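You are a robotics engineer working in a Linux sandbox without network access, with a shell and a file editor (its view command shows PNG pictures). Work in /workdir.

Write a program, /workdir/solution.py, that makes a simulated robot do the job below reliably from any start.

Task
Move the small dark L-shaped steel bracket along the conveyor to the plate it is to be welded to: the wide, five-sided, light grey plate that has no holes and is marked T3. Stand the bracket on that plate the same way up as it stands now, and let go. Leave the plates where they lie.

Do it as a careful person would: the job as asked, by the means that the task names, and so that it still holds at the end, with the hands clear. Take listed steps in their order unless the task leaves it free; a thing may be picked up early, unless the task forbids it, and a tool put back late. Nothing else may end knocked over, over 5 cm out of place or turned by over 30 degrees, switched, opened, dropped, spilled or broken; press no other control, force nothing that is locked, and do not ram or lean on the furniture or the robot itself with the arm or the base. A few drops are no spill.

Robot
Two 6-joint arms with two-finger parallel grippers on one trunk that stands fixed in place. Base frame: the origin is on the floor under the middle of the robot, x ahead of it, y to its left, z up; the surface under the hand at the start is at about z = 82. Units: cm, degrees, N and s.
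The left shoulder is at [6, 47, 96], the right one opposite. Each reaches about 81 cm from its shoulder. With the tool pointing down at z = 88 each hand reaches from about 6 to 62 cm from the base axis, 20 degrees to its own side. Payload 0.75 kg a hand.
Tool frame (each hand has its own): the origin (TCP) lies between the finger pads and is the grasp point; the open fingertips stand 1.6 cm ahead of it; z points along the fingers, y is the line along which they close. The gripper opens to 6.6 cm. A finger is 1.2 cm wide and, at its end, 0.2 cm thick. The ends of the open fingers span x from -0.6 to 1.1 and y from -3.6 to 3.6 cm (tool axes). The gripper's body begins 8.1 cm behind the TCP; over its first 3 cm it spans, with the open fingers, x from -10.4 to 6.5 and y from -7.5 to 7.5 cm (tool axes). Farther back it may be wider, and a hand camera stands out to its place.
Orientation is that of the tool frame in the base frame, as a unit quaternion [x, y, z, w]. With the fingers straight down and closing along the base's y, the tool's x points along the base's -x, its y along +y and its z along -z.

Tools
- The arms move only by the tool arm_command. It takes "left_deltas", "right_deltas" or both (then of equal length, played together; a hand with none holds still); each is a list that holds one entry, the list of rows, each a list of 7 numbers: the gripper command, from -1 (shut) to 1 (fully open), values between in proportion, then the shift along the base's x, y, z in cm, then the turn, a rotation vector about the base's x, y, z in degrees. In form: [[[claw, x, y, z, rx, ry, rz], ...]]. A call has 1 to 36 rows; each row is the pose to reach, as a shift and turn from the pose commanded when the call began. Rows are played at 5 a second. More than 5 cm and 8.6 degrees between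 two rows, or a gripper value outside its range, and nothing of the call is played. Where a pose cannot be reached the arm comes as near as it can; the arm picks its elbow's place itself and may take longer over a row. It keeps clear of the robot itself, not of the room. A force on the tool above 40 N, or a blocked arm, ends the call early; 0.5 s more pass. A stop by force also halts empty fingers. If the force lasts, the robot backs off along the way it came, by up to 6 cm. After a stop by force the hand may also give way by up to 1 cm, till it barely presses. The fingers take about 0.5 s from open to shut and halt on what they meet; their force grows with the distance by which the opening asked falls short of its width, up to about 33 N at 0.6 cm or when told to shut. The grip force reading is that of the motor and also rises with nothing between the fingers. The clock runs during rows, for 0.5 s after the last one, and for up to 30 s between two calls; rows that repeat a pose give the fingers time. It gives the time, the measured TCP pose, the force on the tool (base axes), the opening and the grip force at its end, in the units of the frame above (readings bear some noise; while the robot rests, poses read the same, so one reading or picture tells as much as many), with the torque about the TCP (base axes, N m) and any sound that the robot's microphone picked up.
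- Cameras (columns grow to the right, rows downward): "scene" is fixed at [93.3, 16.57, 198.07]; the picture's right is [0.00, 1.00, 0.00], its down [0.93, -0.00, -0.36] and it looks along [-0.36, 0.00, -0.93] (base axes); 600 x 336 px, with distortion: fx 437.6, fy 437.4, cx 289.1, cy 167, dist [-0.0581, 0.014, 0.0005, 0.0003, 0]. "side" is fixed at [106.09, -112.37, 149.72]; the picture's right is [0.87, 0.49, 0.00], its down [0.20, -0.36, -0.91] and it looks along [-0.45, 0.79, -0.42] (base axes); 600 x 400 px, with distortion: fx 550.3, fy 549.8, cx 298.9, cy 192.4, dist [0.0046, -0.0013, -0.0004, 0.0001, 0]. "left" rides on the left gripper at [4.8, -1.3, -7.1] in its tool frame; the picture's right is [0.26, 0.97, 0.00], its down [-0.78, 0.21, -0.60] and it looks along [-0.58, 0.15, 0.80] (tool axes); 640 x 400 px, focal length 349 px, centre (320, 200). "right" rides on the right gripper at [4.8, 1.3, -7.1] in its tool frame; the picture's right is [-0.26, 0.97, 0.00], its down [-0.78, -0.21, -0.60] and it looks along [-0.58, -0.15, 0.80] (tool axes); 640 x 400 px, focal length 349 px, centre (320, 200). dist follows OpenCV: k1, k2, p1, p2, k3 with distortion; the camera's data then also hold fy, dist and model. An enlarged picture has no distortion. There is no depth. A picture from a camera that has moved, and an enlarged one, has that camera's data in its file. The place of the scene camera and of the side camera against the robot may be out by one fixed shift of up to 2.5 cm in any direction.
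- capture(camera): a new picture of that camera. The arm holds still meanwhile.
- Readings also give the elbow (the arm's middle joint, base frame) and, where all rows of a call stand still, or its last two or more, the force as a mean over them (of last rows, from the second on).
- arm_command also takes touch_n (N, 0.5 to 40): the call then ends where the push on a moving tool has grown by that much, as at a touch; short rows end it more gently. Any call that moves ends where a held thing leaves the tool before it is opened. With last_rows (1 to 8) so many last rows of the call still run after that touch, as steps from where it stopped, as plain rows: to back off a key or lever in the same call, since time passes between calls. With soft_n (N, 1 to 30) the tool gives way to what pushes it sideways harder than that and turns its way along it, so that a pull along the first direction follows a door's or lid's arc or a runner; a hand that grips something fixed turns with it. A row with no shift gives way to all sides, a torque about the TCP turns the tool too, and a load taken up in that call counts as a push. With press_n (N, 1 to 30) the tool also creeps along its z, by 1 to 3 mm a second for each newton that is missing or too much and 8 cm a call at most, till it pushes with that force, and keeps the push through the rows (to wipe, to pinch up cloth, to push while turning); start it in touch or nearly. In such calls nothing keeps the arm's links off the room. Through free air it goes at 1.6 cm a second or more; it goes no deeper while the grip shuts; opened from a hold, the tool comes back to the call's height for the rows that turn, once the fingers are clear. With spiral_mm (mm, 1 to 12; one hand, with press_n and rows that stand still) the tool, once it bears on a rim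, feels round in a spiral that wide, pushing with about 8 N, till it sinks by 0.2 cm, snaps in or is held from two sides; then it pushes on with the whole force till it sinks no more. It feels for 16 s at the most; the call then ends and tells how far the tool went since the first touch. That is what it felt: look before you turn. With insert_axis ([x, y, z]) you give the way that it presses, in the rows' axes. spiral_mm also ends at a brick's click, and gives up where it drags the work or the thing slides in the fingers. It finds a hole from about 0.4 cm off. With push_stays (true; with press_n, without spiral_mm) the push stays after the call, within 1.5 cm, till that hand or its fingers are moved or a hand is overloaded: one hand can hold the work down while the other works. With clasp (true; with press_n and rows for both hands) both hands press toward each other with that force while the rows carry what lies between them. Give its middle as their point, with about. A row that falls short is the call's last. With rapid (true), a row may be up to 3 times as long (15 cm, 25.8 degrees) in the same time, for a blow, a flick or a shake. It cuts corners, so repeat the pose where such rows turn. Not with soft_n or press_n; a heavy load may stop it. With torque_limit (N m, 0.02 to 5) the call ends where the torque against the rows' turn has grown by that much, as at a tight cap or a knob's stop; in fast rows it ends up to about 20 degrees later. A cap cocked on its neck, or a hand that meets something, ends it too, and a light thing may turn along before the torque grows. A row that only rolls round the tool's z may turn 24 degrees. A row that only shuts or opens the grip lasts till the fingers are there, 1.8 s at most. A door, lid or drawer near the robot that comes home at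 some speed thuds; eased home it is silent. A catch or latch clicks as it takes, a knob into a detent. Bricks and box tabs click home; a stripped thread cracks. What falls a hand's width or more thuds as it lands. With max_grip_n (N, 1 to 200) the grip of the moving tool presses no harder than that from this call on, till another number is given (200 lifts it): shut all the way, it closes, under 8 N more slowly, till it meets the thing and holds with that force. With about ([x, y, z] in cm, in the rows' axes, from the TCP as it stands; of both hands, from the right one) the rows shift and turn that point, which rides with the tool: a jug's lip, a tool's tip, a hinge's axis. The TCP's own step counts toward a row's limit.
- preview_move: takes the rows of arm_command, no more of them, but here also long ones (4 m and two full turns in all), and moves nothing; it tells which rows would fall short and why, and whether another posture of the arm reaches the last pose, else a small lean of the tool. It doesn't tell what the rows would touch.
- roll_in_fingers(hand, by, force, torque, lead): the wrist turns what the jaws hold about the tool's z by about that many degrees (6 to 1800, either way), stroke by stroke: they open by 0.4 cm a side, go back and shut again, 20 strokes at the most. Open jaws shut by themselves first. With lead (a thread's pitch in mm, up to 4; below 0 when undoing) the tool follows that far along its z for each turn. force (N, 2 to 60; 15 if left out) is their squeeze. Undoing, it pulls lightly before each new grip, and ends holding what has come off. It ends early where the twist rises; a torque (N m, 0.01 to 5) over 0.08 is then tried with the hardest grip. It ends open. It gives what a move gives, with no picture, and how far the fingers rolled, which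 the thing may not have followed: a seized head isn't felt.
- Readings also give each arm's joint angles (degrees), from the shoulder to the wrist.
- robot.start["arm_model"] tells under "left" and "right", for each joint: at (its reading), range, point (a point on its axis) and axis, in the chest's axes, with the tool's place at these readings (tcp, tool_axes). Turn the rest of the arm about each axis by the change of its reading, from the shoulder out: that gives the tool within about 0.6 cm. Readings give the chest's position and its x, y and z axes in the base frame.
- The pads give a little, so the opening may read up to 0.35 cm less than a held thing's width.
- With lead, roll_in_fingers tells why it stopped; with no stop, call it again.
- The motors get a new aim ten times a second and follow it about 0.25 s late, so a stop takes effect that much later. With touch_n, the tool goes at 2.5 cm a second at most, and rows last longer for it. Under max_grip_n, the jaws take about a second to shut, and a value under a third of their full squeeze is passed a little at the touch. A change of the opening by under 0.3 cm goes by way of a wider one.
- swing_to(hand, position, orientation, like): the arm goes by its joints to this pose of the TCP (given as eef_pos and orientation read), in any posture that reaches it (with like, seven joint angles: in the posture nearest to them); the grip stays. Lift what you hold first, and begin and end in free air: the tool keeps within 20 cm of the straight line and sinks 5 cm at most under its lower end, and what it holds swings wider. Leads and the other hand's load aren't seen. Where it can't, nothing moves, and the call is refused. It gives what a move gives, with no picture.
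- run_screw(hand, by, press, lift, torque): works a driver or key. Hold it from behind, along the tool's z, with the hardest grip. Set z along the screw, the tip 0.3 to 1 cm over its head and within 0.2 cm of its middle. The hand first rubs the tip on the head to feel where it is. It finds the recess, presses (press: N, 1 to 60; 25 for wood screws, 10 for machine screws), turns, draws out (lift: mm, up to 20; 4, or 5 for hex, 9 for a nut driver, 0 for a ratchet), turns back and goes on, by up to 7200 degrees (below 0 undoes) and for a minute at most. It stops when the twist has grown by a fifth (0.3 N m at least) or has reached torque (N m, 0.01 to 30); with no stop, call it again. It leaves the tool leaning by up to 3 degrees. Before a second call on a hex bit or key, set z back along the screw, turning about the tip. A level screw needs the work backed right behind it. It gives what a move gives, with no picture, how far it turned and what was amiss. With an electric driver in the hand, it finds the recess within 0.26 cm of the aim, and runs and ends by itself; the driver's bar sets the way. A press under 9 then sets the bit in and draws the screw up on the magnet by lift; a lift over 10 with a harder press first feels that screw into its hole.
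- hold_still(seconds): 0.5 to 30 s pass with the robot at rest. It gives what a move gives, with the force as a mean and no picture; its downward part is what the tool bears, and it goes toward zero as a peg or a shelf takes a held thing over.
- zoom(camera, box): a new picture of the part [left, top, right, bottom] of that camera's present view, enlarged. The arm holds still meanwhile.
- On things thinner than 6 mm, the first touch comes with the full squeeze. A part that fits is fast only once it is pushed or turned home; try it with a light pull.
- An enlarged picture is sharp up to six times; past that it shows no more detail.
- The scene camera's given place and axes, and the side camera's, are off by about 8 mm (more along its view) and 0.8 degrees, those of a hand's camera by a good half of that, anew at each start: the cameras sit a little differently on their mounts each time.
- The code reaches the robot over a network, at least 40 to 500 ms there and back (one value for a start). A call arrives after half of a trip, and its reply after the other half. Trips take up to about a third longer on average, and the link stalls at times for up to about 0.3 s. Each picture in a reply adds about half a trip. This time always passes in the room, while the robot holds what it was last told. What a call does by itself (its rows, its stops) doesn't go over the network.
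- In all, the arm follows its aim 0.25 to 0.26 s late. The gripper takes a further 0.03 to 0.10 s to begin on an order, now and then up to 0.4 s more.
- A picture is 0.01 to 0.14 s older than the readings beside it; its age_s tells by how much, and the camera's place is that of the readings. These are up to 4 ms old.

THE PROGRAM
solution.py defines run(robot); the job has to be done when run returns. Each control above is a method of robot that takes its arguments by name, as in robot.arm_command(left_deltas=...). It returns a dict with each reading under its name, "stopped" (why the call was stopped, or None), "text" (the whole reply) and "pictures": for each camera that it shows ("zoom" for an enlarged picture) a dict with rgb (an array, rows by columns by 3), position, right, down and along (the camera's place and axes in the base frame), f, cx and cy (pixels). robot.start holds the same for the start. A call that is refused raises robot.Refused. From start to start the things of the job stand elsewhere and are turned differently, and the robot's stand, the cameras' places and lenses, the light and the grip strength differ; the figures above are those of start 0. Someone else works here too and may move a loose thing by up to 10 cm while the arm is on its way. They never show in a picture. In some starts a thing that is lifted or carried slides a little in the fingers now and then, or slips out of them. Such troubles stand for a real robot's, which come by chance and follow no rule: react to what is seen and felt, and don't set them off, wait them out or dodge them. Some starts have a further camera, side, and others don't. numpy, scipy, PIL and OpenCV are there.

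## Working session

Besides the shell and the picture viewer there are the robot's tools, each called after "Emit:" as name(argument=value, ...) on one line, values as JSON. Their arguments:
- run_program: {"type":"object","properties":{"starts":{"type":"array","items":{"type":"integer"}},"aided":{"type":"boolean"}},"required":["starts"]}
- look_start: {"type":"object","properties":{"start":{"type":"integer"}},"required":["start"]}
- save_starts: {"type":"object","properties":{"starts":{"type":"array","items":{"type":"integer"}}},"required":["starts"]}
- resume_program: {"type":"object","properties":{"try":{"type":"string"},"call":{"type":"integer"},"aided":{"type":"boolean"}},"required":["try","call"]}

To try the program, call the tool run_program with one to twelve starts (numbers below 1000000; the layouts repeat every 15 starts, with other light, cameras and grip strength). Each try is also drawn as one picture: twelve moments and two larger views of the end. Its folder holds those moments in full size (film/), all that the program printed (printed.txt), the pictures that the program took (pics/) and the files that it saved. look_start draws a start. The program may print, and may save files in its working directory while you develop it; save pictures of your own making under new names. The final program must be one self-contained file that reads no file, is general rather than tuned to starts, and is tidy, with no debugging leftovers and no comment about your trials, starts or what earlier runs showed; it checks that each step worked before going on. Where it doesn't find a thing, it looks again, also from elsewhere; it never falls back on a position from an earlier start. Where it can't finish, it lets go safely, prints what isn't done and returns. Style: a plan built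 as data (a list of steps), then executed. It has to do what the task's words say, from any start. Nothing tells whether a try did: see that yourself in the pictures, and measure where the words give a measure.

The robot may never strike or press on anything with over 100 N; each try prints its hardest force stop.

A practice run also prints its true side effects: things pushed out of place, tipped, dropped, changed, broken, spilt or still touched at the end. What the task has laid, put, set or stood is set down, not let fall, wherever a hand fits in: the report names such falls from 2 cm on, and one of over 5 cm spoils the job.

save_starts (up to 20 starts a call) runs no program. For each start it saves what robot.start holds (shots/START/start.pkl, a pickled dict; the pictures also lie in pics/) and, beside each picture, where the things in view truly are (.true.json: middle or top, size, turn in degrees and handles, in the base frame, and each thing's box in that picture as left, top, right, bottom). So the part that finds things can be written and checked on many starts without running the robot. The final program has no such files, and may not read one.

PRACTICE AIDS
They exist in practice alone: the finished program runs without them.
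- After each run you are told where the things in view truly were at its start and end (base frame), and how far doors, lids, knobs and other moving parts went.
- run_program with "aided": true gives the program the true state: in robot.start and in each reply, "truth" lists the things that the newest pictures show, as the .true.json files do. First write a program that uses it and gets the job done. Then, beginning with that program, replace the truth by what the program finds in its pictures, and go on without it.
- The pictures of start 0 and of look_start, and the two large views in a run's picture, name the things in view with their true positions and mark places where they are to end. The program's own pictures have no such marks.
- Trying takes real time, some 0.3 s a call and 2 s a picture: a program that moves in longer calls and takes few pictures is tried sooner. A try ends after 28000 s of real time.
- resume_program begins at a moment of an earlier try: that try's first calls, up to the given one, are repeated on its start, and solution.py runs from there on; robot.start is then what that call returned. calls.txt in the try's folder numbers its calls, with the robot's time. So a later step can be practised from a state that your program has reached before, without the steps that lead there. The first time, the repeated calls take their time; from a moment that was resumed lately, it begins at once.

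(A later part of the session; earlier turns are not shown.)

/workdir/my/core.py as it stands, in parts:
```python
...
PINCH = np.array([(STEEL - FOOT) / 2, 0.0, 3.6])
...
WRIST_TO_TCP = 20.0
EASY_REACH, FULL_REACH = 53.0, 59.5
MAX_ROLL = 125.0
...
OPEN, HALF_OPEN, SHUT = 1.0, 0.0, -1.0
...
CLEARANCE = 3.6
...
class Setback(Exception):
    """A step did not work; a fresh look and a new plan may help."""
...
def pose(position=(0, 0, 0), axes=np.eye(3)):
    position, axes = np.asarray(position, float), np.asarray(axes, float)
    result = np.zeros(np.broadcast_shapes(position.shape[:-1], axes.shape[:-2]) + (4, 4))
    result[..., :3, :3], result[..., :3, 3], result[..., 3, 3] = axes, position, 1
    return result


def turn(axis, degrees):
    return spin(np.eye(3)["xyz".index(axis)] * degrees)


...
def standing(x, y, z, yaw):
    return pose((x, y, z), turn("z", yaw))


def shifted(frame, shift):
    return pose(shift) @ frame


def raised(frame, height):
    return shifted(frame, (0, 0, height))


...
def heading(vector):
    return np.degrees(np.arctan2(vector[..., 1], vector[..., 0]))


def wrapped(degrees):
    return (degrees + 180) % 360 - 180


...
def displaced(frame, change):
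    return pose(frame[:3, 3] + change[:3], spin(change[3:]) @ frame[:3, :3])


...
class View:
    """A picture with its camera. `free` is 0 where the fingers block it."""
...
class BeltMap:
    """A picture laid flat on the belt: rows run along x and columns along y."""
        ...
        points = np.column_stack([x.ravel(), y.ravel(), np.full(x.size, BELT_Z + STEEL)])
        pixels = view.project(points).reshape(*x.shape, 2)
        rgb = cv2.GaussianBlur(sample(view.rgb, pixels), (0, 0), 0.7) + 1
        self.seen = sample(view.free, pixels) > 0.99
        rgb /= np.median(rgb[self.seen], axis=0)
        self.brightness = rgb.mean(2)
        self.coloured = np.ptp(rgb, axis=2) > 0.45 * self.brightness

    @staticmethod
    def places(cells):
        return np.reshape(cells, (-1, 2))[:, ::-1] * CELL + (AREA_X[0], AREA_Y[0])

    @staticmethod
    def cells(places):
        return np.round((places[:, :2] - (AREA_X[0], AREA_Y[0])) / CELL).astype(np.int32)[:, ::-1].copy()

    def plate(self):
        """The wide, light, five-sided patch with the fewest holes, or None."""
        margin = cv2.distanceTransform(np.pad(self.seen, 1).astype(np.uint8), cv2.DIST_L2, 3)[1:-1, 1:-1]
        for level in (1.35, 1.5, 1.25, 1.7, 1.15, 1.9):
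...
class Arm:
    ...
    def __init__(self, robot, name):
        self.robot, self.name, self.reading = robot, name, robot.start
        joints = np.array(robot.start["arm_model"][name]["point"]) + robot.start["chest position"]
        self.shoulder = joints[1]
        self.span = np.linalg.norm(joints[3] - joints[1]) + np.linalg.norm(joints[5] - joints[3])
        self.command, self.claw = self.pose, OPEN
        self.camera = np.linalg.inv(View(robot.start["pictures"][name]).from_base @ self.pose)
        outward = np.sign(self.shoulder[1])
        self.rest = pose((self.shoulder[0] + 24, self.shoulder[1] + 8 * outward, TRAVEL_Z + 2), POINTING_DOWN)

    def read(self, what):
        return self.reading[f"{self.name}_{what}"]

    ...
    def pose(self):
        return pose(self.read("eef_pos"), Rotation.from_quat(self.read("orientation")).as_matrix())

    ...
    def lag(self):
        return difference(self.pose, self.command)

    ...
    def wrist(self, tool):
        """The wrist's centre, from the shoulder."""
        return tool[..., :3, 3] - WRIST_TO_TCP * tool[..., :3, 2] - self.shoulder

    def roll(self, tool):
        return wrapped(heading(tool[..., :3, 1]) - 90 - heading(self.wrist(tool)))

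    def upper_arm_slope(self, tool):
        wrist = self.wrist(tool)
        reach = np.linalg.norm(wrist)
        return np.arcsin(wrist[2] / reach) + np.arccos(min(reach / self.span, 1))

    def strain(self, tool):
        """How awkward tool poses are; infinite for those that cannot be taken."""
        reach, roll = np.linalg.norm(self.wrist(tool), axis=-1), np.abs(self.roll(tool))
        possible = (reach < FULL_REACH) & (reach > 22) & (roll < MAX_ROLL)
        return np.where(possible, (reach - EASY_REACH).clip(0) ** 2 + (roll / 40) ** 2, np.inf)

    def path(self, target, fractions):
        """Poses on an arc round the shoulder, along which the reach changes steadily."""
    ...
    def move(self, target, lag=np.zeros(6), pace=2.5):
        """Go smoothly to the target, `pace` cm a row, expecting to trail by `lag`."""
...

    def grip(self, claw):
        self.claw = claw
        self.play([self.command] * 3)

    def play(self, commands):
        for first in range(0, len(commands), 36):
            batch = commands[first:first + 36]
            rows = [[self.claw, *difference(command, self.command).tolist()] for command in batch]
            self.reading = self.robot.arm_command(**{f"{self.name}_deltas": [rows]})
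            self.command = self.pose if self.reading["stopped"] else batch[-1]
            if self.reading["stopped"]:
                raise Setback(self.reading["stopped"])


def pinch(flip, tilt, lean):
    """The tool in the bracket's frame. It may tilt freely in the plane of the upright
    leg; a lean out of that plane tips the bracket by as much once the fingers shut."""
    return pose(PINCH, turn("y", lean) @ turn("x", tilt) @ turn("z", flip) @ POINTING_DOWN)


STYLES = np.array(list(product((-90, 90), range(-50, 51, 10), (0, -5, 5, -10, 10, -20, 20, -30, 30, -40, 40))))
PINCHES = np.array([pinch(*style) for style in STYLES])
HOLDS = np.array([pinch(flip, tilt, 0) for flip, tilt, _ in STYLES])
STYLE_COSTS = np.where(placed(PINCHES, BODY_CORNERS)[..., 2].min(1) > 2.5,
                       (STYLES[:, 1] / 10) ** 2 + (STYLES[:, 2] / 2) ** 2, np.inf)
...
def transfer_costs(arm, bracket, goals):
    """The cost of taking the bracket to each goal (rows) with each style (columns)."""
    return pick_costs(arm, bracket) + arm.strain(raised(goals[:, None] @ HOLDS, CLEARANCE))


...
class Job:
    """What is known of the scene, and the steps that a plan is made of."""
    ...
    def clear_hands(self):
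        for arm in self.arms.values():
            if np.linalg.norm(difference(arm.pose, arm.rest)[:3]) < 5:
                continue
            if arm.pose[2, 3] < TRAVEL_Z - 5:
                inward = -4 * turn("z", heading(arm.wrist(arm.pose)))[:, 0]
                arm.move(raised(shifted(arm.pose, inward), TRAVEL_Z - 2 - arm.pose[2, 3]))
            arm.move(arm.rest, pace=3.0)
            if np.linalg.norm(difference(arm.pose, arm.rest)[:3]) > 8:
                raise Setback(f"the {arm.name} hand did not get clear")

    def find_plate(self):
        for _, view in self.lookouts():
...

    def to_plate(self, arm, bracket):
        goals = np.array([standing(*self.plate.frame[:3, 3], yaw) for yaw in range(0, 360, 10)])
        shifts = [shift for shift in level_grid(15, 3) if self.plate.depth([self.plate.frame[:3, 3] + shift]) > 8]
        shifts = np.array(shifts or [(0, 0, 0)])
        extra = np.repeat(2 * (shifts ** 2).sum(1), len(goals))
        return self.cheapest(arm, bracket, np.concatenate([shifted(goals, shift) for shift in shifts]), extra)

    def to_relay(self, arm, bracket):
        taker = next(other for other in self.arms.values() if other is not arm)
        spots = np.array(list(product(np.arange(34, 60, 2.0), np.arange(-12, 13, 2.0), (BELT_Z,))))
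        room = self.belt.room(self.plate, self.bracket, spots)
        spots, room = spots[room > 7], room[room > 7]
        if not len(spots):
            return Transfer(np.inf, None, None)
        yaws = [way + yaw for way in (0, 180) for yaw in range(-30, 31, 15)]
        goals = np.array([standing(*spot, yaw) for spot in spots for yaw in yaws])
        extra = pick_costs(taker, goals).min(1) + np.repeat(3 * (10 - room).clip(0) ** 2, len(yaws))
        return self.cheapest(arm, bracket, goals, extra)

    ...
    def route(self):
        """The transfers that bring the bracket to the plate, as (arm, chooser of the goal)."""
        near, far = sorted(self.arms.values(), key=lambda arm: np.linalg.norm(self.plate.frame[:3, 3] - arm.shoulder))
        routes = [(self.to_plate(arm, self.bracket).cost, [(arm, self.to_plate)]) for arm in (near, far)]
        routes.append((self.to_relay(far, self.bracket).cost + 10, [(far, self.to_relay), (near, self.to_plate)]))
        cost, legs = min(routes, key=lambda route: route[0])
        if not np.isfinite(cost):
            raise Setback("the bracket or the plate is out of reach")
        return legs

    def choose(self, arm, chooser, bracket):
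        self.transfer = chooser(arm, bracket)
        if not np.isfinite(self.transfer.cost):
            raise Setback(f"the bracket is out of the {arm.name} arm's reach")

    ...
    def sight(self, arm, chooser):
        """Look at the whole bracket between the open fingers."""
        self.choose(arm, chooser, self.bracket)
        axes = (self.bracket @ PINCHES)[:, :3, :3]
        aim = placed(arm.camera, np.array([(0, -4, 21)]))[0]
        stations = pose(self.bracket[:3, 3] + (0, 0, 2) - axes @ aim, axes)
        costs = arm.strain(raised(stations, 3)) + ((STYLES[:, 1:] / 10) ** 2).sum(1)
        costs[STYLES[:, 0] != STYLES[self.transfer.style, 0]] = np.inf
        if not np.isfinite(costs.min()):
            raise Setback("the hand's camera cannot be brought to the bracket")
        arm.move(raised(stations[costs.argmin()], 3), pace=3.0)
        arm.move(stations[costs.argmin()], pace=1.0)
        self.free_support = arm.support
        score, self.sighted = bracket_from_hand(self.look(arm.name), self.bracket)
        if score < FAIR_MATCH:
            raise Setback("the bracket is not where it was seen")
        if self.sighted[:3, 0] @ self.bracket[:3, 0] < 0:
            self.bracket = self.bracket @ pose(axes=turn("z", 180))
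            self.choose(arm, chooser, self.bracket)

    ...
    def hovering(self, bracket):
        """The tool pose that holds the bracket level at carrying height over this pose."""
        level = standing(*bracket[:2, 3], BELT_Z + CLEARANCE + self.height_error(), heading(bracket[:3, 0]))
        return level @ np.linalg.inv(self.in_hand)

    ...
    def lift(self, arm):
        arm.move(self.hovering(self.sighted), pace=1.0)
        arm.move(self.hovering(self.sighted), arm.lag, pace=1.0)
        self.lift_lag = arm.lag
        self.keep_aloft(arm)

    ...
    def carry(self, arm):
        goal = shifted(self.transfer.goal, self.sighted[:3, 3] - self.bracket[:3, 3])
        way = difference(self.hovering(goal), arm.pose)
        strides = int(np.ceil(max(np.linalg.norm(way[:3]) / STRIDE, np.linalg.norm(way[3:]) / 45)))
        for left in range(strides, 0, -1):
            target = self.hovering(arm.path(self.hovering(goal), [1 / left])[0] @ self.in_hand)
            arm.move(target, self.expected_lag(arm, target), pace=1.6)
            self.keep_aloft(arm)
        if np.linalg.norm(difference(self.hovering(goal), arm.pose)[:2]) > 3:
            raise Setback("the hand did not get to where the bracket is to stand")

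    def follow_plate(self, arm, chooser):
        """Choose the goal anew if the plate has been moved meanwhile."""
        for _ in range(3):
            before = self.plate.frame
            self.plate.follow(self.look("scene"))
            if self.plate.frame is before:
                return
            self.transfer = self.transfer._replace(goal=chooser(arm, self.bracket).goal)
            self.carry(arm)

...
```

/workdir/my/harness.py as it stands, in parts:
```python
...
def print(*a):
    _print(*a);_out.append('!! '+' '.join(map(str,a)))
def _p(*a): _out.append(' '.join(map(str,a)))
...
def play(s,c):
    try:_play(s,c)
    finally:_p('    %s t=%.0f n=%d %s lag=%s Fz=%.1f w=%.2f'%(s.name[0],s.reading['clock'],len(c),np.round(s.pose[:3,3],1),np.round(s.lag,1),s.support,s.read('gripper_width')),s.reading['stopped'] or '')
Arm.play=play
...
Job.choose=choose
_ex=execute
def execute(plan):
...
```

```bash
cd /workdir && export OMP_NUM_THREADS=1 OPENBLAS_NUM_THREADS=1 && cat > my/f2.py <<'E'
import pickle,sys,glob,numpy as np
sys.path.insert(0,'my')
from core import *
def rows(d):
    start,log=pickle.load(open(d+'/calls.pkl','rb'))
    P=lambda r,h:pose(r[h+'_eef_pos'],Rotation.from_quat(r[h+'_orientation']).as_matrix())
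    cmd={h:P(start,h) for h in('left','right')};prev=dict(cmd)
    for i,(st,n,k,r) in enumerate(log):
        if n!='arm_command': continue
        h='left' if 'left_deltas' in k else 'right'
        pts=np.array(start['arm_model'][h]['point'])+start['chest position'];sh=pts[1]
        a,b=np.linalg.norm(pts[3]-pts[1]),np.linalg.norm(pts[5]-pts[3])
        def J(T):
            w=T[:3,3]-20*T[:3,2]-sh;rr=min(np.linalg.norm(w),a+b-1e-3)
            up=np.degrees(np.arcsin(w[2]/rr)+np.arccos((a*a+rr*rr-b*b)/(2*a*rr)))
            el=180-np.degrees(np.arccos((a*a+b*b-rr*rr)/(2*a*b)))
            return np.array([heading(w),up,el,rr])
        c=displaced(cmd[h],np.array(k[h+'_deltas'][0][-1][1:]))
        m=P(r,h)
        yield dict(step=st,h=h,t=r['clock'],m=J(m),c=J(c),d=J(m)-J(prev[h]),F=np.array(r.get(h+'_mean force',r[h+'_contact_force'])),stop=r['stopped'],w=r[h+'_gripper_width'],T=m,q=r[h+'_joint angles'])
        cmd[h]=m if r['stopped'] else c;prev[h]=m
if __name__=='__main__':
  for x in rows(sys.argv[1]):
    if int(sys.argv[2])<=x['t']<=int(sys.argv[3]):
        F=turn('z',-x['m'][0])@x['F']
        print('%-10s'%x['step'][:10],x['h'][0],'%3.0f'%x['t'],'meas',np.round(x['m'],1),'moved',np.round(x['d'],1),'lag',np.round(x['m']-x['c'],1),'F',np.round(F),'%.0f'%np.linalg.norm(F),'STOP' if x['stop'] else '')
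E
python3 my/f2.py runs/006_start10 36 80; echo; python3 my/f2.py runs/006_start7 76 125
```

```text
look at th r  39 meas [42.6 44.2 54.8 53.8] moved [ 61.9 -53.7 -43.3  14.1] lag [-0.7  0.2  0.5 -0.1] F [-17.  -1.   0.] 17 
look at th r  40 meas [42.8 42.5 57.1 53.2] moved [ 0.2 -1.7  2.2 -0.6] lag [-0.5  0.  -0.5  0.1] F [ 3. -1.  6.] 7 
straddle i r  43 meas [40.3 36.2 54.6 53.8] moved [-2.5 -6.3 -2.4  0.6] lag [-0.3  0.1  0.5 -0.1] F [-17.   1.   2.] 17 
straddle i r  46 meas [42.8 23.8 39.2 57.1] moved [  2.4 -12.5 -15.4   3.2] lag [-0.5  0.2  1.2 -0.2] F [-24.  -1.   3.] 25 
straddle i r  48 meas [42.7 22.4 40.6 56.8] moved [-0.1 -1.4  1.3 -0.2] lag [-0.3  0.2  0.3 -0.1] F [ 5. -0.  5.] 7 
grip it    r  49 meas [42.6 22.3 40.8 56.8] moved [-0.1 -0.1  0.3 -0. ] lag [-0.3  0.2  0.6 -0.1] F [ 6. -1.  5.] 8 
lift it    r  52 meas [41.6 22.1 38.  57.3] moved [-1.  -0.2 -2.8  0.5] lag [-0.3 -2.   0.9 -0.2] F [-16.   1.  -7.] 17 
lift it    r  53 meas [41.8 22.1 36.2 57.6] moved [ 0.1 -0.  -1.8  0.3] lag [-0.5 -3.6  0.9 -0.2] F [  1.  -1. -12.] 12 
lift it    r  55 meas [41.9 22.2 37.2 57.4] moved [ 0.1  0.2  1.  -0.2] lag [-0.6 -6.6 -1.3  0.2] F [-27.   1.  -2.] 27 STOP
lift it    r  56 meas [41.9 22.2 37.  57.4] moved [ 0.  -0.1 -0.2  0. ] lag [-0.  -0.5 -0.2  0. ] F [-4. -1. -3.] 5 
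lift it    r  58 meas [41.8 22.2 37.1 57.4] moved [-0.1 -0.   0.1 -0. ] lag [-0.1 -0.1 -0.3  0. ] F [ 9. -1. -1.] 9 
lift it    r  59 meas [41.8 22.1 37.1 57.4] moved [ 0. -0.  0. -0.] lag [-0.1  0.3 -0.5  0.1] F [ 2. -1.  1.] 2 
lift it    r  60 meas [41.8 21.6 37.3 57.4] moved [ 0.  -0.5  0.1 -0. ] lag [-0.1  0.2 -0.5  0.1] F [-10.  -1.   1.] 10 
lift it    r  62 meas [41.9 21.4 37.4 57.4] moved [ 0.  -0.2  0.1 -0. ] lag [-0.   0.4 -0.5  0.1] F [-8. -0.  2.] 8 
lift it    r  63 meas [41.8 21.3 37.7 57.3] moved [-0.  -0.1  0.3 -0.1] lag [-0.1  0.8 -0.3  0.1] F [ 4. -0.  3.] 5 
lift it    r  64 meas [41.9 21.1 37.6 57.4] moved [ 0.  -0.2 -0.1  0. ] lag [-0.   1.1 -0.5  0.1] F [-13.   0.   6.] 14 
lift it    r  66 meas [41.9 21.1 37.7 57.3] moved [ 0.  -0.1  0.2 -0. ] lag [-0.   1.5 -0.4  0.1] F [-4. -0.  7.] 8 
lift it    r  67 meas [41.9 20.9 37.8 57.3] moved [ 0.  -0.2  0.1 -0. ] lag [-0.   1.8 -0.3  0.1] F [-10.  -0.   9.] 13 
lift it    r  68 meas [41.9 20.9 37.8 57.3] moved [ 0. -0.  0. -0.] lag [-0.   1.4 -0.3  0.1] F [-11.  -0.   7.] 13 
lift it    r  70 meas [41.9 20.1 37.2 57.4] moved [ 0.  -0.8 -0.6  0.1] lag [-0.   0.6 -0.9  0.1] F [-21.   1.   4.] 21 
lift it    r  73 meas [38.4 35.8 48.8 55.2] moved [-3.5 15.6 11.5 -2.2] lag [ 0.1 -2.  -1.7  0.4] F [24. -0. -3.] 24 
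move the h r  75 meas [38.3 46.  51.7 54.5] moved [-0.  10.2  2.9 -0.7] lag [-0.  -2.6 -3.4  0.8] F [23.  0.  0.] 23 

look at th r  78 meas [52.2 53.4 67.9 50.3] moved [ 0.2 -1.5  2.6 -0.7] lag [-0.5  0.2 -0.5  0.1] F [ 4. -1.  6.] 7 
straddle i r  80 meas [54.1 52.1 72.6 48.8] moved [ 1.9 -1.2  4.7 -1.4] lag [-0.5 -0.  -0.8  0.2] F [ 4. -1.  6.] 7 
straddle i r  83 meas [55.6 42.4 65.2 51. ] moved [ 1.4 -9.8 -7.3  2.2] lag [-0.5  0.6  1.2 -0.4] F [-18.  -1.   2.] 18 
straddle i r  85 meas [55.7 40.3 65.4 51. ] moved [ 0.1 -2.   0.2 -0.1] lag [-0.5  0.6  0.5 -0.1] F [-1. -1.  5.] 5 
grip it    r  87 meas [55.9 40.3 65.5 51. ] moved [ 0.2 -0.   0.1 -0. ] lag [-0.3  0.6  0.6 -0.2] F [ 3. -0.  6.] 7 
lift it    r  89 meas [54.8 40.7 64.1 51.4] moved [-1.1  0.4 -1.4  0.4] lag [-0.3 -2.1  1.7 -0.5] F [ -2.   1. -11.] 12 
lift it    r  91 meas [54.9 41.5 61.2 52.1] moved [ 0.   0.8 -2.9  0.8] lag [-0.6 -2.9  1.2 -0.3] F [ -1.  -0. -14.] 14 
carry it   r  93 meas [48.7 45.6 65.4 51. ] moved [-6.2  4.1  4.2 -1.2] lag [-0.3 -2.7  0.6 -0.2] F [25.  0. -7.] 26 
carry it   r  96 meas [40.9 48.  70.2 49.6] moved [-7.8  2.4  4.8 -1.4] lag [-0.4 -2.7  0.5 -0.2] F [25.  0. -7.] 26 
carry it   r  98 meas [33.8 51.1 75.4 47.9] moved [-7.   3.1  5.2 -1.6] lag [-0.3 -2.8 -0.   0. ] F [24.  1. -7.] 25 
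carry it   r 100 meas [26.5 54.4 80.4 46.3] moved [-7.3  3.4  5.  -1.7] lag [-0.4 -2.5 -0.3  0.1] F [22.  0. -7.] 23 
carry it   r 103 meas [19.  57.  85.  44.7] moved [-7.5  2.5  4.6 -1.6] lag [-0.5 -2.4 -0.2  0.1] F [20.  1. -8.] 22 
set the br r 105 meas [18.6 55.3 86.7 44.1] moved [-0.4 -1.7  1.7 -0.6] lag [-0.5  0.2  0.2 -0.1] F [3. 0. 3.] 4 
set the br r 107 meas [18.6 54.9 87.1 43.9] moved [ 0.  -0.4  0.4 -0.1] lag [-0.5  0.2  0.3 -0.1] F [4. 1. 3.] 5 
set the br r 108 meas [18.5 54.5 87.4 43.8] moved [-0.1 -0.4  0.3 -0.1] lag [-0.5  0.3  0.3 -0.1] F [4. 1. 3.] 5 
set the br r 110 meas [18.5 54.2 87.6 43.7] moved [ 0.  -0.3  0.2 -0.1] lag [-0.5  0.6  0.2 -0.1] F [3. 0. 5.] 5 
set the br r 111 meas [18.6 54.  87.8 43.6] moved [ 0.  -0.2  0.2 -0.1] lag [-0.5  0.9  0.2 -0.1] F [-2. -0.  7.] 7 
set the br r 113 meas [18.6 53.6 87.7 43.7] moved [ 0.  -0.4 -0.1  0. ] lag [-0.5  1.1 -0.1  0. ] F [ 2.  1. 10.] 11 
set the br r 114 meas [18.7 53.6 87.8 43.7] moved [ 0.1  0.   0.  -0. ] lag [-0.4  0.6  0.1 -0. ] F [-3.  0.  4.] 5 
let go     r 116 meas [18.5 53.5 87.7 43.7] moved [-0.1 -0.1 -0.   0. ] lag [-0.5  0.5  0.1 -0. ] F [-0.  1.  3.] 3 
let go     r 118 meas [17.1 63.3 86.2 44.3] moved [-1.5  9.8 -1.6  0.6] lag [-0.4 -1.9  0.2 -0.1] F [ 0.  1. -9.] 9 
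move the h r 120 meas [16.6 73.7 86.2 44.2] moved [-0.4 10.4  0.1 -0. ] lag [-0.4 -1.3  0.4 -0.2] F [ 1.  1. -8.] 9 
move the h r 124 meas [-19.7  97.9  98.3  39.6] moved [-36.3  24.2  12.   -4.6] lag [-1.2 -0.9 -1.   0.4] F [13.  1.  4.] 13 
```

```bash
cd /workdir && export OMP_NUM_THREADS=1 && python3 - <<'E'
import sys,glob,pickle,cv2,numpy as np
sys.path.insert(0,'my')
ims=[]
for s in (0,4,6,10):
    st=pickle.load(open(f'shots/{s}/start.pkl','rb'))
    a=st['pictures']['scene']['rgb'];b=st['pictures']['side']['rgb']
    ims.append(np.hstack([cv2.copyMakeBorder(a,0,b.shape[0]-a.shape[0],0,0,0),b]))
cv2.imwrite('my/a.png',np.vstack(ims)[...,::-1])
E
```

```text
(no output)
```

View /workdir/my/a.png

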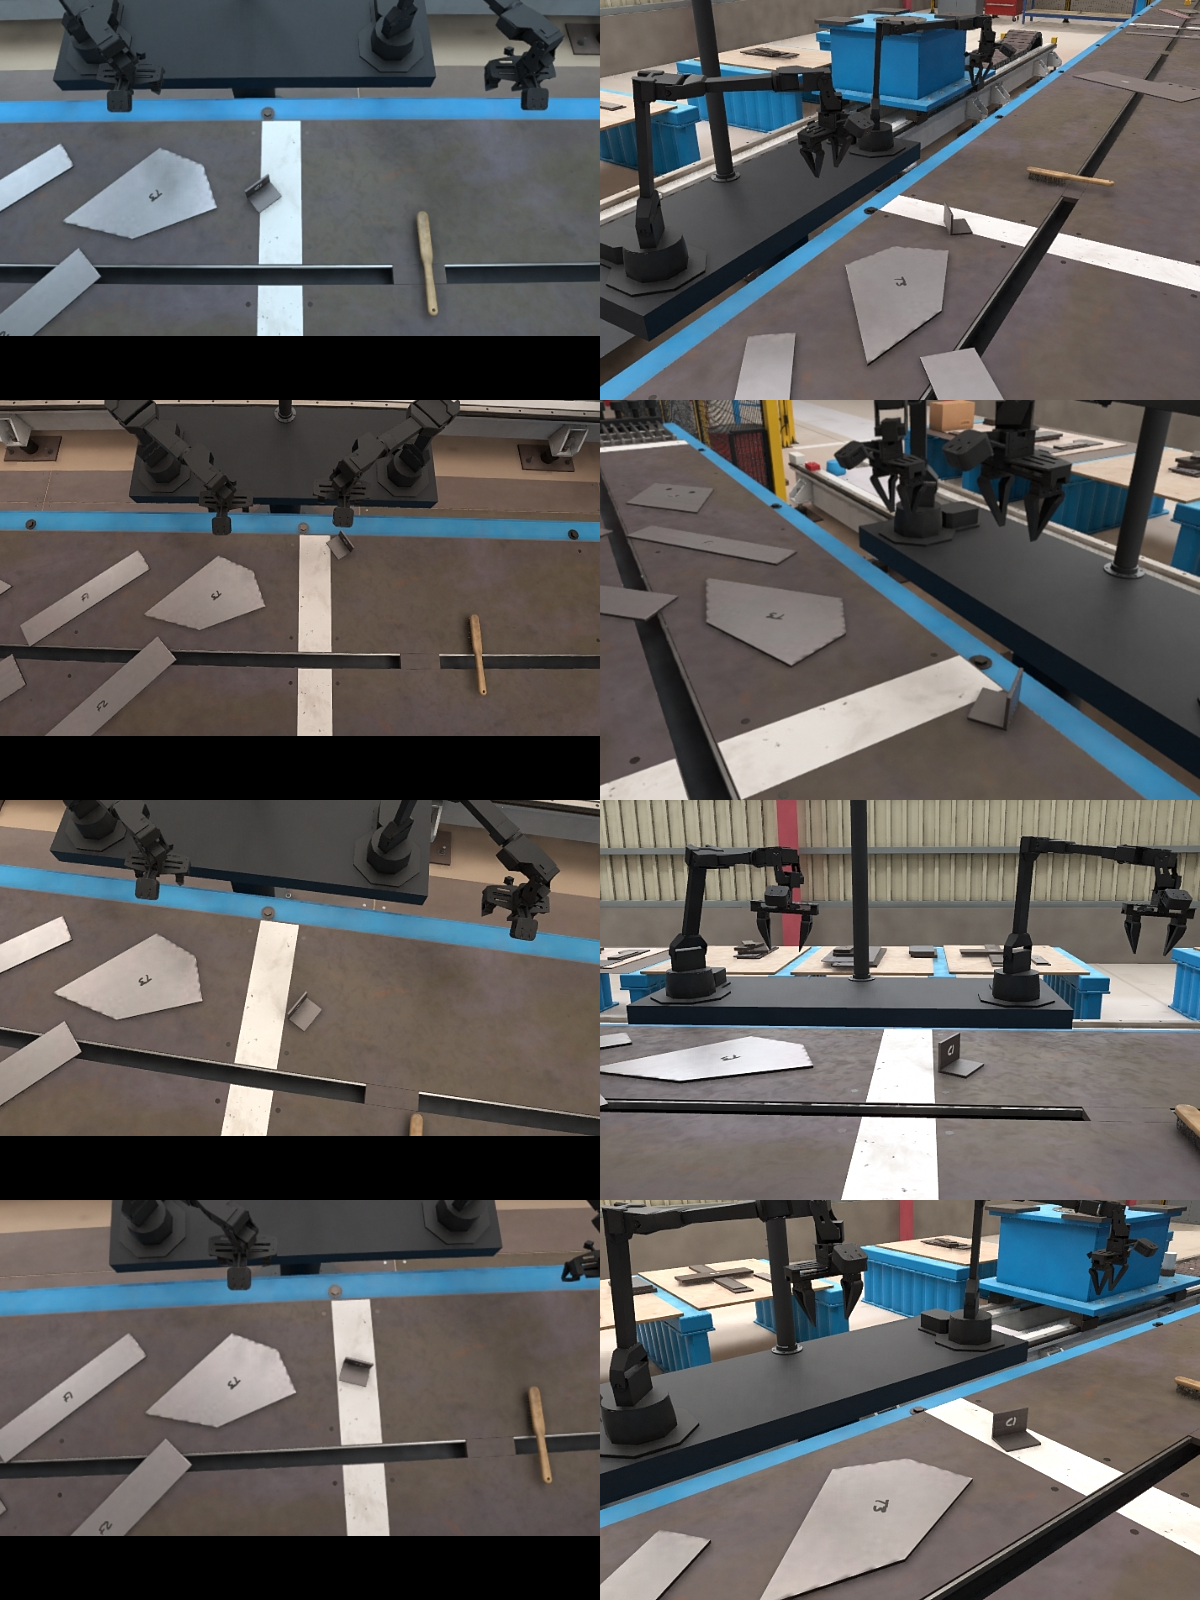

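```bash
cd /workdir && export OMP_NUM_THREADS=1 OPENBLAS_NUM_THREADS=1 && cp my/core.py my/core_v1.py && python3 - <<'E'
import re
s=open('my/core.py').read()
def rep(a,b,n=1):
    global s
    assert s.count(a)==n,(a,s.count(a))
    s=s.replace(a,b)
rep("EASY_REACH, FULL_REACH = 53.0, 59.5","EASY_REACH, FULL_REACH = 50.0, 55.5")
rep("""        self.command, self.claw = self.pose, OPEN
""","""        self.command, self.claw, self.full_reach = self.pose, OPEN, FULL_REACH
""")
rep('''        """How awkward tool poses are; infinite for those that cannot be taken."""
        reach, roll = np.linalg.norm(self.wrist(tool), axis=-1), np.abs(self.roll(tool))
        possible = (reach < FULL_REACH) & (reach > 22) & (roll < MAX_ROLL)
''','''        """How awkward tool poses are; infinite for those that cannot be taken. Near
        full stretch the joints' friction reads as a force that would stop the arm."""
        reach, roll = self.reach(tool), np.abs(self.roll(tool))
        possible = (reach < self.full_reach) & (reach > 22) & (roll < MAX_ROLL)
''')
rep('''    def roll(self, tool):
''','''    def reach(self, tool):
        return np.linalg.norm(self.wrist(tool), axis=-1)

    def roll(self, tool):
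''')
rep('''        wrist = self.wrist(tool)
        reach = np.linalg.norm(wrist)
        return np.arcsin(wrist[2] / reach) + np.arccos(min(reach / self.span, 1))
''','''        reach = self.reach(tool)
        return np.arcsin(self.wrist(tool)[2] / reach) + np.arccos(min(reach / self.span, 1))
''')
rep('''            if self.reading["stopped"]:
                raise''','''            if self.reading["stopped"]:
                if self.reach(self.pose) > EASY_REACH + 2:
                    self.full_reach = min(self.full_reach, self.reach(self.pose)) - 1
                raise''')
open('my/core.py','w').write(s)
E
cat > my/cov.py <<'E'
import sys,pickle,json,glob,time,numpy as np
sys.path.insert(0,'my')
from core import *
class R: pass
rng=np.random.default_rng(1)
for s in range(15):
    r=R();r.start=pickle.load(open(f'shots/{s}/start.pkl','rb'))
    t=json.load(open(glob.glob(f'shots/{s}/pics/*scene*.true.json')[0]));t=t if isinstance(t,list) else t['things']
    b=[x for x in t if x['name']=='angle cleat'][0]
    j=Job(r);j.belt=BeltMap(View(r.start['pictures']['scene']));j.plate=j.belt.plate()
    out=[]
    for k in range(9):
        a=k*np.pi/4;d=0 if k==0 else 10
        j.bracket=standing(b['centre'][0]+d*np.cos(a),b['centre'][1]+d*np.sin(a),82,b['yaw'])
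        try:
            legs=j.route();arm,ch=legs[0];tr=ch(arm,j.bracket)
            out.append('%s%d %3.0f t%d l%d r%.0f'%(arm.name[0],len(legs),tr.cost,abs(STYLES[tr.style][1]),abs(STYLES[tr.style][2]),arm.reach(j.bracket@PINCHES[tr.style])))
        except Setback as e: out.append('--')
    print(s,' | '.join(out))
E
time python3 my/cov.py
```

```text
0 l2  37 t40 l0 r51 | l2  46 t50 l0 r51 | l2  31 t30 l0 r48 | l2  31 t30 l0 r44 | l2  31 t30 l0 r46 | l2  36 t40 l0 r51 | l2  70 t50 l0 r55 | -- | --
1 l2  31 t30 l0 r35 | l2  31 t30 l0 r36 | l2  31 t30 l0 r29 | l2  31 t30 l0 r25 | l2  32 t30 l0 r29 | l2  32 t30 l0 r37 | l2  31 t30 l0 r43 | l2  31 t30 l0 r45 | l2  31 t30 l0 r42
2 l2  57 t50 l0 r52 | l2  85 t50 l5 r55 | l2  49 t40 l0 r49 | l2  49 t40 l0 r45 | r1  38 t50 l0 r53 | r1  26 t40 l0 r52 | r1  56 t50 l5 r54 | -- | --
3 l2  44 t40 l0 r34 | l2  45 t40 l0 r37 | l2  45 t40 l0 r30 | l2  44 t40 l0 r24 | l2  44 t40 l0 r26 | l2  43 t40 l0 r33 | l2  43 t40 l0 r40 | l2  44 t40 l0 r43 | l2  44 t40 l0 r43
4 l2  33 t30 l0 r42 | l2  34 t30 l0 r47 | l2  34 t30 l0 r39 | l2  34 t30 l0 r33 | l2  32 t30 l0 r34 | l2  31 t30 l0 r40 | l2  31 t30 l0 r47 | l2  36 t10 l0 r50 | l2  35 t20 l0 r50
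5 l2  37 t20 l0 r48 | l2  37 t20 l0 r50 | l2  37 t20 l0 r43 | l2  37 t20 l0 r38 | l2  38 t20 l0 r40 | l2  38 t20 l0 r47 | r1  52 t50 l5 r54 | l2  56 t40 l0 r46 | l2  48 t0 l0 r51
6 l2  27 t20 l0 r49 | l2  34 t30 l0 r51 | l2  27 t20 l0 r47 | l2  27 t20 l0 r41 | l2  26 t20 l0 r40 | l2  26 t20 l0 r46 | l2  32 t30 l0 r50 | l2  45 t40 l0 r52 | l2  47 t40 l0 r53
7 l2  38 t20 l0 r50 | l2  40 t10 l0 r50 | l2  37 t30 l0 r47 | l2  37 t30 l0 r43 | l2  36 t30 l0 r46 | l2  38 t20 l0 r50 | l2  47 t0 l0 r51 | l2  48 t40 l0 r44 | l2  48 t40 l0 r44
8 l2  24 t30 l0 r33 | l2  25 t30 l0 r39 | l2  26 t30 l0 r32 | l2  25 t30 l0 r25 | l2  24 t30 l0 r23 | l2  24 t30 l0 r29 | l2  24 t30 l0 r36 | l2  24 t30 l0 r41 | l2  25 t30 l0 r42
9 l2  38 t30 l0 r44 | l2  40 t30 l0 r47 | l2  40 t30 l0 r40 | l2  39 t30 l0 r35 | r1  44 t50 l0 r54 | r1  17 t40 l0 r50 | r1  16 t30 l0 r52 | r1  33 t50 l0 r52 | l2  50 t20 l0 r52
10 l2  54 t40 l5 r53 | l2 143 t30 l20 r53 | l2  34 t30 l0 r52 | l2  29 t30 l0 r46 | l2  28 t30 l0 r47 | r1  29 t50 l0 r51 | r1  48 t50 l0 r54 | l2 448 t20 l40 r54 | l2 440 t20 l40 r53
11 l2  43 t10 l0 r51 | l2  63 t10 l5 r51 | l2  42 t20 l0 r49 | l2  41 t20 l0 r42 | l2  39 t20 l0 r42 | l2  39 t30 l0 r48 | l2  66 t20 l5 r54 | l2 156 t10 l20 r53 | l2 112 t20 l10 r55
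12 l2  35 t30 l0 r47 | l2  38 t10 l0 r50 | l2  35 t30 l0 r47 | l2  35 t30 l0 r40 | l2  36 t30 l0 r37 | l2  35 t20 l0 r41 | l2  35 t30 l0 r49 | l2  47 t10 l5 r51 | l2  50 t10 l0 r51
13 l2  40 t30 l0 r46 | l2  40 t30 l0 r49 | l2  40 t30 l0 r42 | l2  40 t30 l0 r36 | l2  41 t30 l0 r37 | l2  41 t30 l0 r44 | l2  43 t20 l0 r48 | l2  45 t10 l0 r49 | l2  45 t10 l0 r49
14 l2  37 t30 l0 r45 | l2  38 t30 l0 r49 | l2  38 t30 l0 r41 | l2  37 t20 l0 r35 | l2  36 t20 l0 r36 | r1  24 t40 l0 r52 | r1  23 t40 l0 r52 | l2  51 t10 l5 r52 | l2  47 t10 l0 r52
real	0m25.947s
user	0m25.403s
sys	0m0.528s
```

```bash
cd /workdir && export OMP_NUM_THREADS=1 OPENBLAS_NUM_THREADS=1 && python3 - <<'E'
s=open('my/core.py').read()
def rep(a,b,n=1):
    global s
    assert s.count(a)==n,(a,s.count(a))
    s=s.replace(a,b)
rep("EASY_REACH, FULL_REACH = 50.0, 55.5","EASY_REACH, FULL_REACH = 50.0, 55.0")
rep('''    return pose(PINCH, turn("y", lean) @''','''    return pose(PINCH + (0, 0, 0.03 * abs(lean)), turn("y", lean) @''')
rep("range(-50, 51, 10), (0, -5","range(-60, 61, 10), (0, -5")
rep("[..., 2].min(1) > 2.5,","[..., 2].min(1) > 2.0,")
rep('''                raise Setback(f"the {arm.name} hand did not get clear")
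''','''                raise Setback(f"the {arm.name} hand did not get clear")
            arm.forget_stops()
''')
rep('''    def grip(self, claw):
''','''    def forget_stops(self):
        """A stop shifts the command by an unknown way; at rest the true lag is slight."""
        if np.linalg.norm(self.lag[:3]) > 1.2:
            self.command = self.pose

    def grip(self, claw):
''')
rep('''        costs[STYLES[:, 0] != STYLES[self.transfer.style, 0]] = np.inf
        if not np.isfinite(costs.min()):
            raise Setback("the hand's camera''','''        costs += self.other_way_round()
        if not np.isfinite(costs.min()):
            raise Setback("the hand's camera''')
rep('''            self.choose(arm, chooser, self.bracket)

    def resight''','''            self.choose(arm, chooser, self.bracket)
        costs = transfer_costs(arm, self.sighted, self.goal_as_sighted()[None])[0] + self.other_way_round()
        if np.isfinite(costs.min()):
            self.transfer = self.transfer._replace(style=costs.argmin())

    def other_way_round(self):
        """Bars the styles for which the hand would have to roll by half a turn."""
        return np.where(STYLES[:, 0] == STYLES[self.transfer.style, 0], 0, np.inf)

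    def goal_as_sighted(self):
        return shifted(self.transfer.goal, self.sighted[:3, 3] - self.bracket[:3, 3])

    def resight''')
rep('''        goal = shifted(self.transfer.goal, self.sighted[:3, 3] - self.bracket[:3, 3])
''','''        goal = self.goal_as_sighted()
''')
rep('''        arm.move(self.hovering(self.sighted), pace=1.0)
        arm.move(self.hovering(self.sighted), arm.lag, pace=1.0)
        self.lift_lag = arm.lag
''','''        """Straight up; a hand that leans then swings upright under its wrist."""
        above = raised(arm.pose, CLEARANCE)
        arm.move(above, pace=1.0)
        arm.move(above, arm.lag, pace=1.0)
        self.lift_lag = arm.lag
        if STYLES[self.transfer.style, 2]:
            level = self.hovering(above @ self.in_hand)
            arm.move(shifted(level, (arm.wrist(above) - arm.wrist(level)) * (1, 1, 0)), arm.lag, pace=1.0)
''')
s=s.replace("def choose(self, arm, chooser, bracket):\n        self.transfer = chooser(arm, bracket)","def choose(self, arm, chooser):\n        self.transfer = chooser(arm)")
s=s.replace("self.choose(arm, chooser, self.bracket)","self.choose(arm, chooser)")
rep("def to_plate(self, arm, bracket):","def to_plate(self, arm):")
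rep("def to_relay(self, arm, bracket):","def to_relay(self, arm):")
rep("self.cheapest(arm, bracket, ","self.cheapest(arm, ",2)
rep('''    @staticmethod
    def cheapest(arm, bracket, goals, extra):
        turning = np.abs(wrapped(heading(goals[:, :3, 0]) - heading(bracket[:3, 0]))) / 30
        costs = transfer_costs(arm, bracket, goals)''','''    def cheapest(self, arm, goals, extra):
        turning = np.abs(wrapped(heading(goals[:, :3, 0]) - heading(self.bracket[:3, 0]))) / 30
        costs = transfer_costs(arm, self.bracket, goals)''')
rep("self.to_plate(arm, self.bracket)","self.to_plate(arm)")
rep("self.to_relay(far, self.bracket)","self.to_relay(far)")
rep("chooser(arm, self.bracket).goal","chooser(arm).goal")
open('my/core.py','w').write(s)
h=open('my/harness.py').read()
h=h.replace("""'    %s t=%.0f n=%d %s lag=%s Fz=%.1f w=%.2f'%(s.name[0],s.reading['clock'],len(c),np.round(s.pose[:3,3],1),np.round(s.lag,1),s.support,s.read('gripper_width'))""",
"""'    %s t=%.0f n=%d %s lag=%s Fz=%.1f w=%.2f r=%.1f F=%.0f'%(s.name[0],s.reading['clock'],len(c),np.round(s.pose[:3,3],1),np.round(s.lag[:3],1),s.support,s.read('gripper_width'),s.reach(s.pose),np.linalg.norm(s.read('contact_force')))""")
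h=h.replace("_ex=execute","""_sd=Job.straddle
def straddle(s,arm):
    _p('    STYLE',STYLES[s.transfer.style]);_sd(s,arm)
Job.straddle=straddle
_ex=execute""")
open('my/harness.py','w').write(h)
E
sed -i 's/tr=ch(arm,j.bracket)/tr=ch(arm)/' my/cov.py; python3 my/cov.py | egrep '^(0|2|10|11) '; cat my/core.py my/harness.py > solution.py
```

```text
0 l2  37 t40 l0 r51 | l2  46 t50 l0 r51 | l2  31 t30 l0 r48 | l2  31 t30 l0 r44 | l2  31 t30 l0 r46 | l2  36 t40 l0 r51 | l2  64 t60 l0 r53 | -- | l2  78 t60 l0 r55
2 l2  57 t50 l0 r52 | l2  85 t50 l5 r55 | l2  49 t40 l0 r49 | l2  49 t40 l0 r45 | r1  38 t50 l0 r53 | r1  26 t40 l0 r52 | r1  56 t50 l5 r54 | -- | --
10 l2  54 t40 l5 r53 | l2 144 t30 l20 r53 | l2  34 t30 l0 r52 | l2  29 t30 l0 r46 | l2  28 t30 l0 r47 | r1  29 t50 l0 r51 | r1  45 t60 l0 r53 | l2 446 t30 l40 r54 | l2 441 t30 l40 r53
11 l2  43 t10 l0 r51 | l2  63 t10 l5 r51 | l2  42 t20 l0 r49 | l2  41 t20 l0 r42 | l2  39 t20 l0 r42 | l2  39 t30 l0 r48 | l2  66 t20 l5 r54 | l2 157 t10 l20 r53 | l2 158 t0 l20 r52
```

Emit:
run_program(starts=[10,0,2,1,4,5,6,8,9,11,13,14], aided=true)

```text
start 10: the program ran to its end; ended at 136 s after 93 calls; force stops 0; side effects: none; picture: runs/007_start10/film.png
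truly, at the start (base frame, cm): angle cleat middle [54.6, 11.7, 85.0], turned -17.0 degrees; corner tab plate middle [59.7, -25.5, 82.3], turned -49.0 degrees; wire brush middle [74.5, 62.1, 84.0], turned 180.0 degrees
truly, at the end (base frame, cm): angle cleat middle [55.5, -24.4, 85.6], turned -43.0 degrees; corner tab plate middle [59.7, -25.5, 82.3], turned -49.0 degrees; narrow bright flat bar middle [57.4, -71.4, 82.3], turned 126.0 degrees
Setback: could not straddle its upright leg: the bracket is no longer under the hand
Done: the bracket stands on the plate and the hands are clear.

start 0: the program ran to its end; ended at 137 s after 80 calls; force stops 0; side effects: none; picture: runs/007_start0/film.png
truly, at the start (base frame, cm): angle cleat middle [56.0, 7.6, 85.0], turned 38.0 degrees; corner tab plate middle [59.7, -25.5, 82.3], turned -49.0 degrees; wire brush middle [74.5, 50.5, 84.0], turned 180.0 degrees
truly, at the end (base frame, cm): angle cleat middle [56.2, -24.6, 85.6], turned -43.0 degrees; corner tab plate middle [59.7, -25.5, 82.3], turned -49.0 degrees; narrow bright flat bar middle [57.4, -71.4, 82.3], turned 126.0 degrees
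Done: the bracket stands on the plate and the hands are clear.

start 2: the program ran to its end; ended at 323 s after 171 calls; force stops 0; side effects: none; picture: runs/007_start2/film.png
truly, at the start (base frame, cm): angle cleat middle [55.2, 4.4, 85.0], turned 8.0 degrees; corner tab plate middle [64.7, -25.5, 82.3], turned -49.0 degrees
truly, at the end (base frame, cm): angle cleat middle [60.9, -23.6, 85.6], turned -50.0 degrees; corner tab plate middle [64.7, -25.5, 82.3], turned -49.0 degrees; narrow bright flat bar middle [62.4, -71.4, 82.3], turned 126.0 degrees
Setback: could not straddle its upright leg: the bracket is no longer under the hand
Setback: could not straddle its upright leg: the bracket is no longer under the hand
Setback: could not straddle its upright leg: the bracket is no longer under the hand
Setback: could not straddle its upright leg: the bracket is no longer under the hand
Setback: could not straddle its upright leg: the bracket is no longer under the hand
Setback: could not straddle its upright leg: the bracket is no longer under the hand
Setback: could not straddle its upright leg: the bracket is no longer under the hand
Done: the bracket stands on the plate and the hands are clear.

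start 1: the program ran to its end; ended at 129 s after 84 calls; force stops 0; side effects: none; picture: runs/007_start1/film.png
truly, at the start (base frame, cm): angle cleat middle [39.3, 20.7, 85.0], turned 70.0 degrees; corner tab plate middle [59.7, -25.5, 82.3], turned -49.0 degrees
truly, at the end (base frame, cm): angle cleat middle [55.4, -24.4, 85.6], turned -48.0 degrees; corner tab plate middle [59.7, -25.5, 82.3], turned -49.0 degrees; narrow bright flat bar middle [57.4, -71.4, 82.3], turned 126.0 degrees
Done: the bracket stands on the plate and the hands are clear.

start 4: the program ran to its end; ended at 180 s after 103 calls; force stops 0; side effects: none; picture: runs/007_start4/film.png
truly, at the start (base frame, cm): angle cleat middle [36.8, 21.1, 85.0], turned -56.0 degrees; corner tab plate middle [59.7, -25.5, 82.3], turned -49.0 degrees
truly, at the end (base frame, cm): angle cleat middle [56.6, -23.8, 85.6], turned -41.0 degrees; corner tab plate middle [59.7, -25.5, 82.3], turned -49.0 degrees; narrow bright flat bar middle [57.4, -71.4, 82.3], turned 126.0 degrees
Setback: could not carry it: the bracket slipped out of the fingers
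Done: the bracket stands on the plate and the hands are clear.

start 5: the program ran to its end; ended at 146 s after 91 calls; force stops 0; side effects: none; picture: runs/007_start5/film.png
truly, at the start (base frame, cm): angle cleat middle [37.5, 15.5, 85.0], turned -80.0 degrees; corner tab plate middle [59.7, -25.5, 82.3], turned -49.0 degrees
truly, at the end (base frame, cm): angle cleat middle [56.2, -24.2, 85.6], turned -39.0 degrees; corner tab plate middle [59.7, -25.5, 82.3], turned -49.0 degrees; narrow bright flat bar middle [57.4, -71.4, 82.3], turned 126.0 degrees
Setback: could not straddle its upright leg: the bracket is no longer under the hand
Done: the bracket stands on the plate and the hands are clear.

start 6: the program ran to its end; ended at 123 s after 83 calls; force stops 0; side effects: none; picture: runs/007_start6/film.png
truly, at the start (base frame, cm): angle cleat middle [58.7, 28.4, 85.0], turned 59.0 degrees; corner tab plate middle [59.7, -20.5, 82.3], turned -49.0 degrees
truly, at the end (base frame, cm): angle cleat middle [55.6, -19.3, 85.6], turned -35.0 degrees; corner tab plate middle [59.7, -20.5, 82.3], turned -49.0 degrees; narrow bright flat bar middle [57.4, -66.4, 82.3], turned 126.0 degrees
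Done: the bracket stands on the plate and the hands are clear.

start 8: the program ran to its end; ended at 129 s after 84 calls; force stops 0; side effects: none; picture: runs/007_start8/film.png
truly, at the start (base frame, cm): angle cleat middle [45.2, 33.6, 85.0], turned 37.0 degrees; corner tab plate middle [59.7, -25.5, 82.3], turned -49.0 degrees
truly, at the end (base frame, cm): angle cleat middle [56.3, -24.3, 85.6], turned -46.0 degrees; corner tab plate middle [59.7, -25.5, 82.3], turned -49.0 degrees; narrow bright flat bar middle [57.4, -71.4, 82.3], turned 126.0 degrees
Done: the bracket stands on the plate and the hands are clear.

start 9: the program ran to its end; ended at 213 s after 88 calls; force stops 0; side effects: none; picture: runs/007_start9/film.png
truly, at the start (base frame, cm): angle cleat middle [36.9, 14.3, 85.0], turned -49.0 degrees; corner tab plate middle [59.7, -30.5, 82.3], turned -49.0 degrees
truly, at the end (base frame, cm): angle cleat middle [36.9, 14.3, 85.0], turned -49.0 degrees; corner tab plate middle [59.7, -30.5, 82.3], turned -49.0 degrees
Setback: could not straddle its upright leg: the bracket is no longer under the hand
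Setback: could not straddle its upright leg: the bracket is no longer under the hand
Setback: could not straddle its upright leg: the bracket is no longer under the hand
Setback: could not straddle its upright leg: the bracket is no longer under the hand
Setback: could not straddle its upright leg: the bracket is no longer under the hand
Setback: could not straddle its upright leg: the bracket is no longer under the hand
Setback: could not straddle its upright leg: the bracket is no longer under the hand
Setback: could not straddle its upright leg: the bracket is no longer under the hand
Not done: the bracket does not stand on the plate as asked (could not straddle its upright leg: the bracket is no longer under the hand).

start 11: the program ran to its end; ended at 235 s after 115 calls; force stops 0; side effects: none; picture: runs/007_start11/film.png
truly, at the start (base frame, cm): angle cleat middle [51.6, 22.0, 85.0], turned -35.0 degrees; corner tab plate middle [59.7, -20.5, 82.3], turned -49.0 degrees; wire brush middle [74.5, 77.2, 84.0], turned 180.0 degrees
truly, at the end (base frame, cm): angle cleat middle [56.4, -18.9, 85.6], turned 137.0 degrees; corner tab plate middle [59.7, -20.5, 82.3], turned -49.0 degrees; narrow bright flat bar middle [57.4, -66.4, 82.3], turned 126.0 degrees
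Setback: could not straddle its upright leg: the bracket is no longer under the hand
Setback: could not straddle its upright leg: the bracket is no longer under the hand
Done: the bracket stands on the plate and the hands are clear.

start 13: the program ran to its end; ended at 130 s after 85 calls; force stops 0; side effects: none; picture: runs/007_start13/film.png
truly, at the start (base frame, cm): angle cleat middle [35.4, 26.9, 85.0], turned -113.0 degrees; corner tab plate middle [59.7, -25.5, 82.3], turned -49.0 degrees
truly, at the end (base frame, cm): angle cleat middle [56.0, -23.0, 85.6], turned -50.0 degrees; corner tab plate middle [59.7, -25.5, 82.3], turned -49.0 degrees; narrow bright flat bar middle [57.4, -71.4, 82.3], turned 126.0 degrees
Done: the bracket stands on the plate and the hands are clear.

start 14: the program ran to its end; ended at 125 s after 78 calls; force stops 0; side effects: none; picture: runs/007_start14/film.png
truly, at the start (base frame, cm): angle cleat middle [39.5, 16.8, 85.0], turned -46.0 degrees; corner tab plate middle [59.7, -20.5, 82.3], turned -49.0 degrees
truly, at the end (base frame, cm): angle cleat middle [55.7, -19.4, 85.6], turned -37.0 degrees; corner tab plate middle [59.7, -20.5, 82.3], turned -49.0 degrees; narrow bright flat bar middle [57.4, -66.4, 82.3], turned 126.0 degrees
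Done: the bracket stands on the plate and the hands are clear.
```

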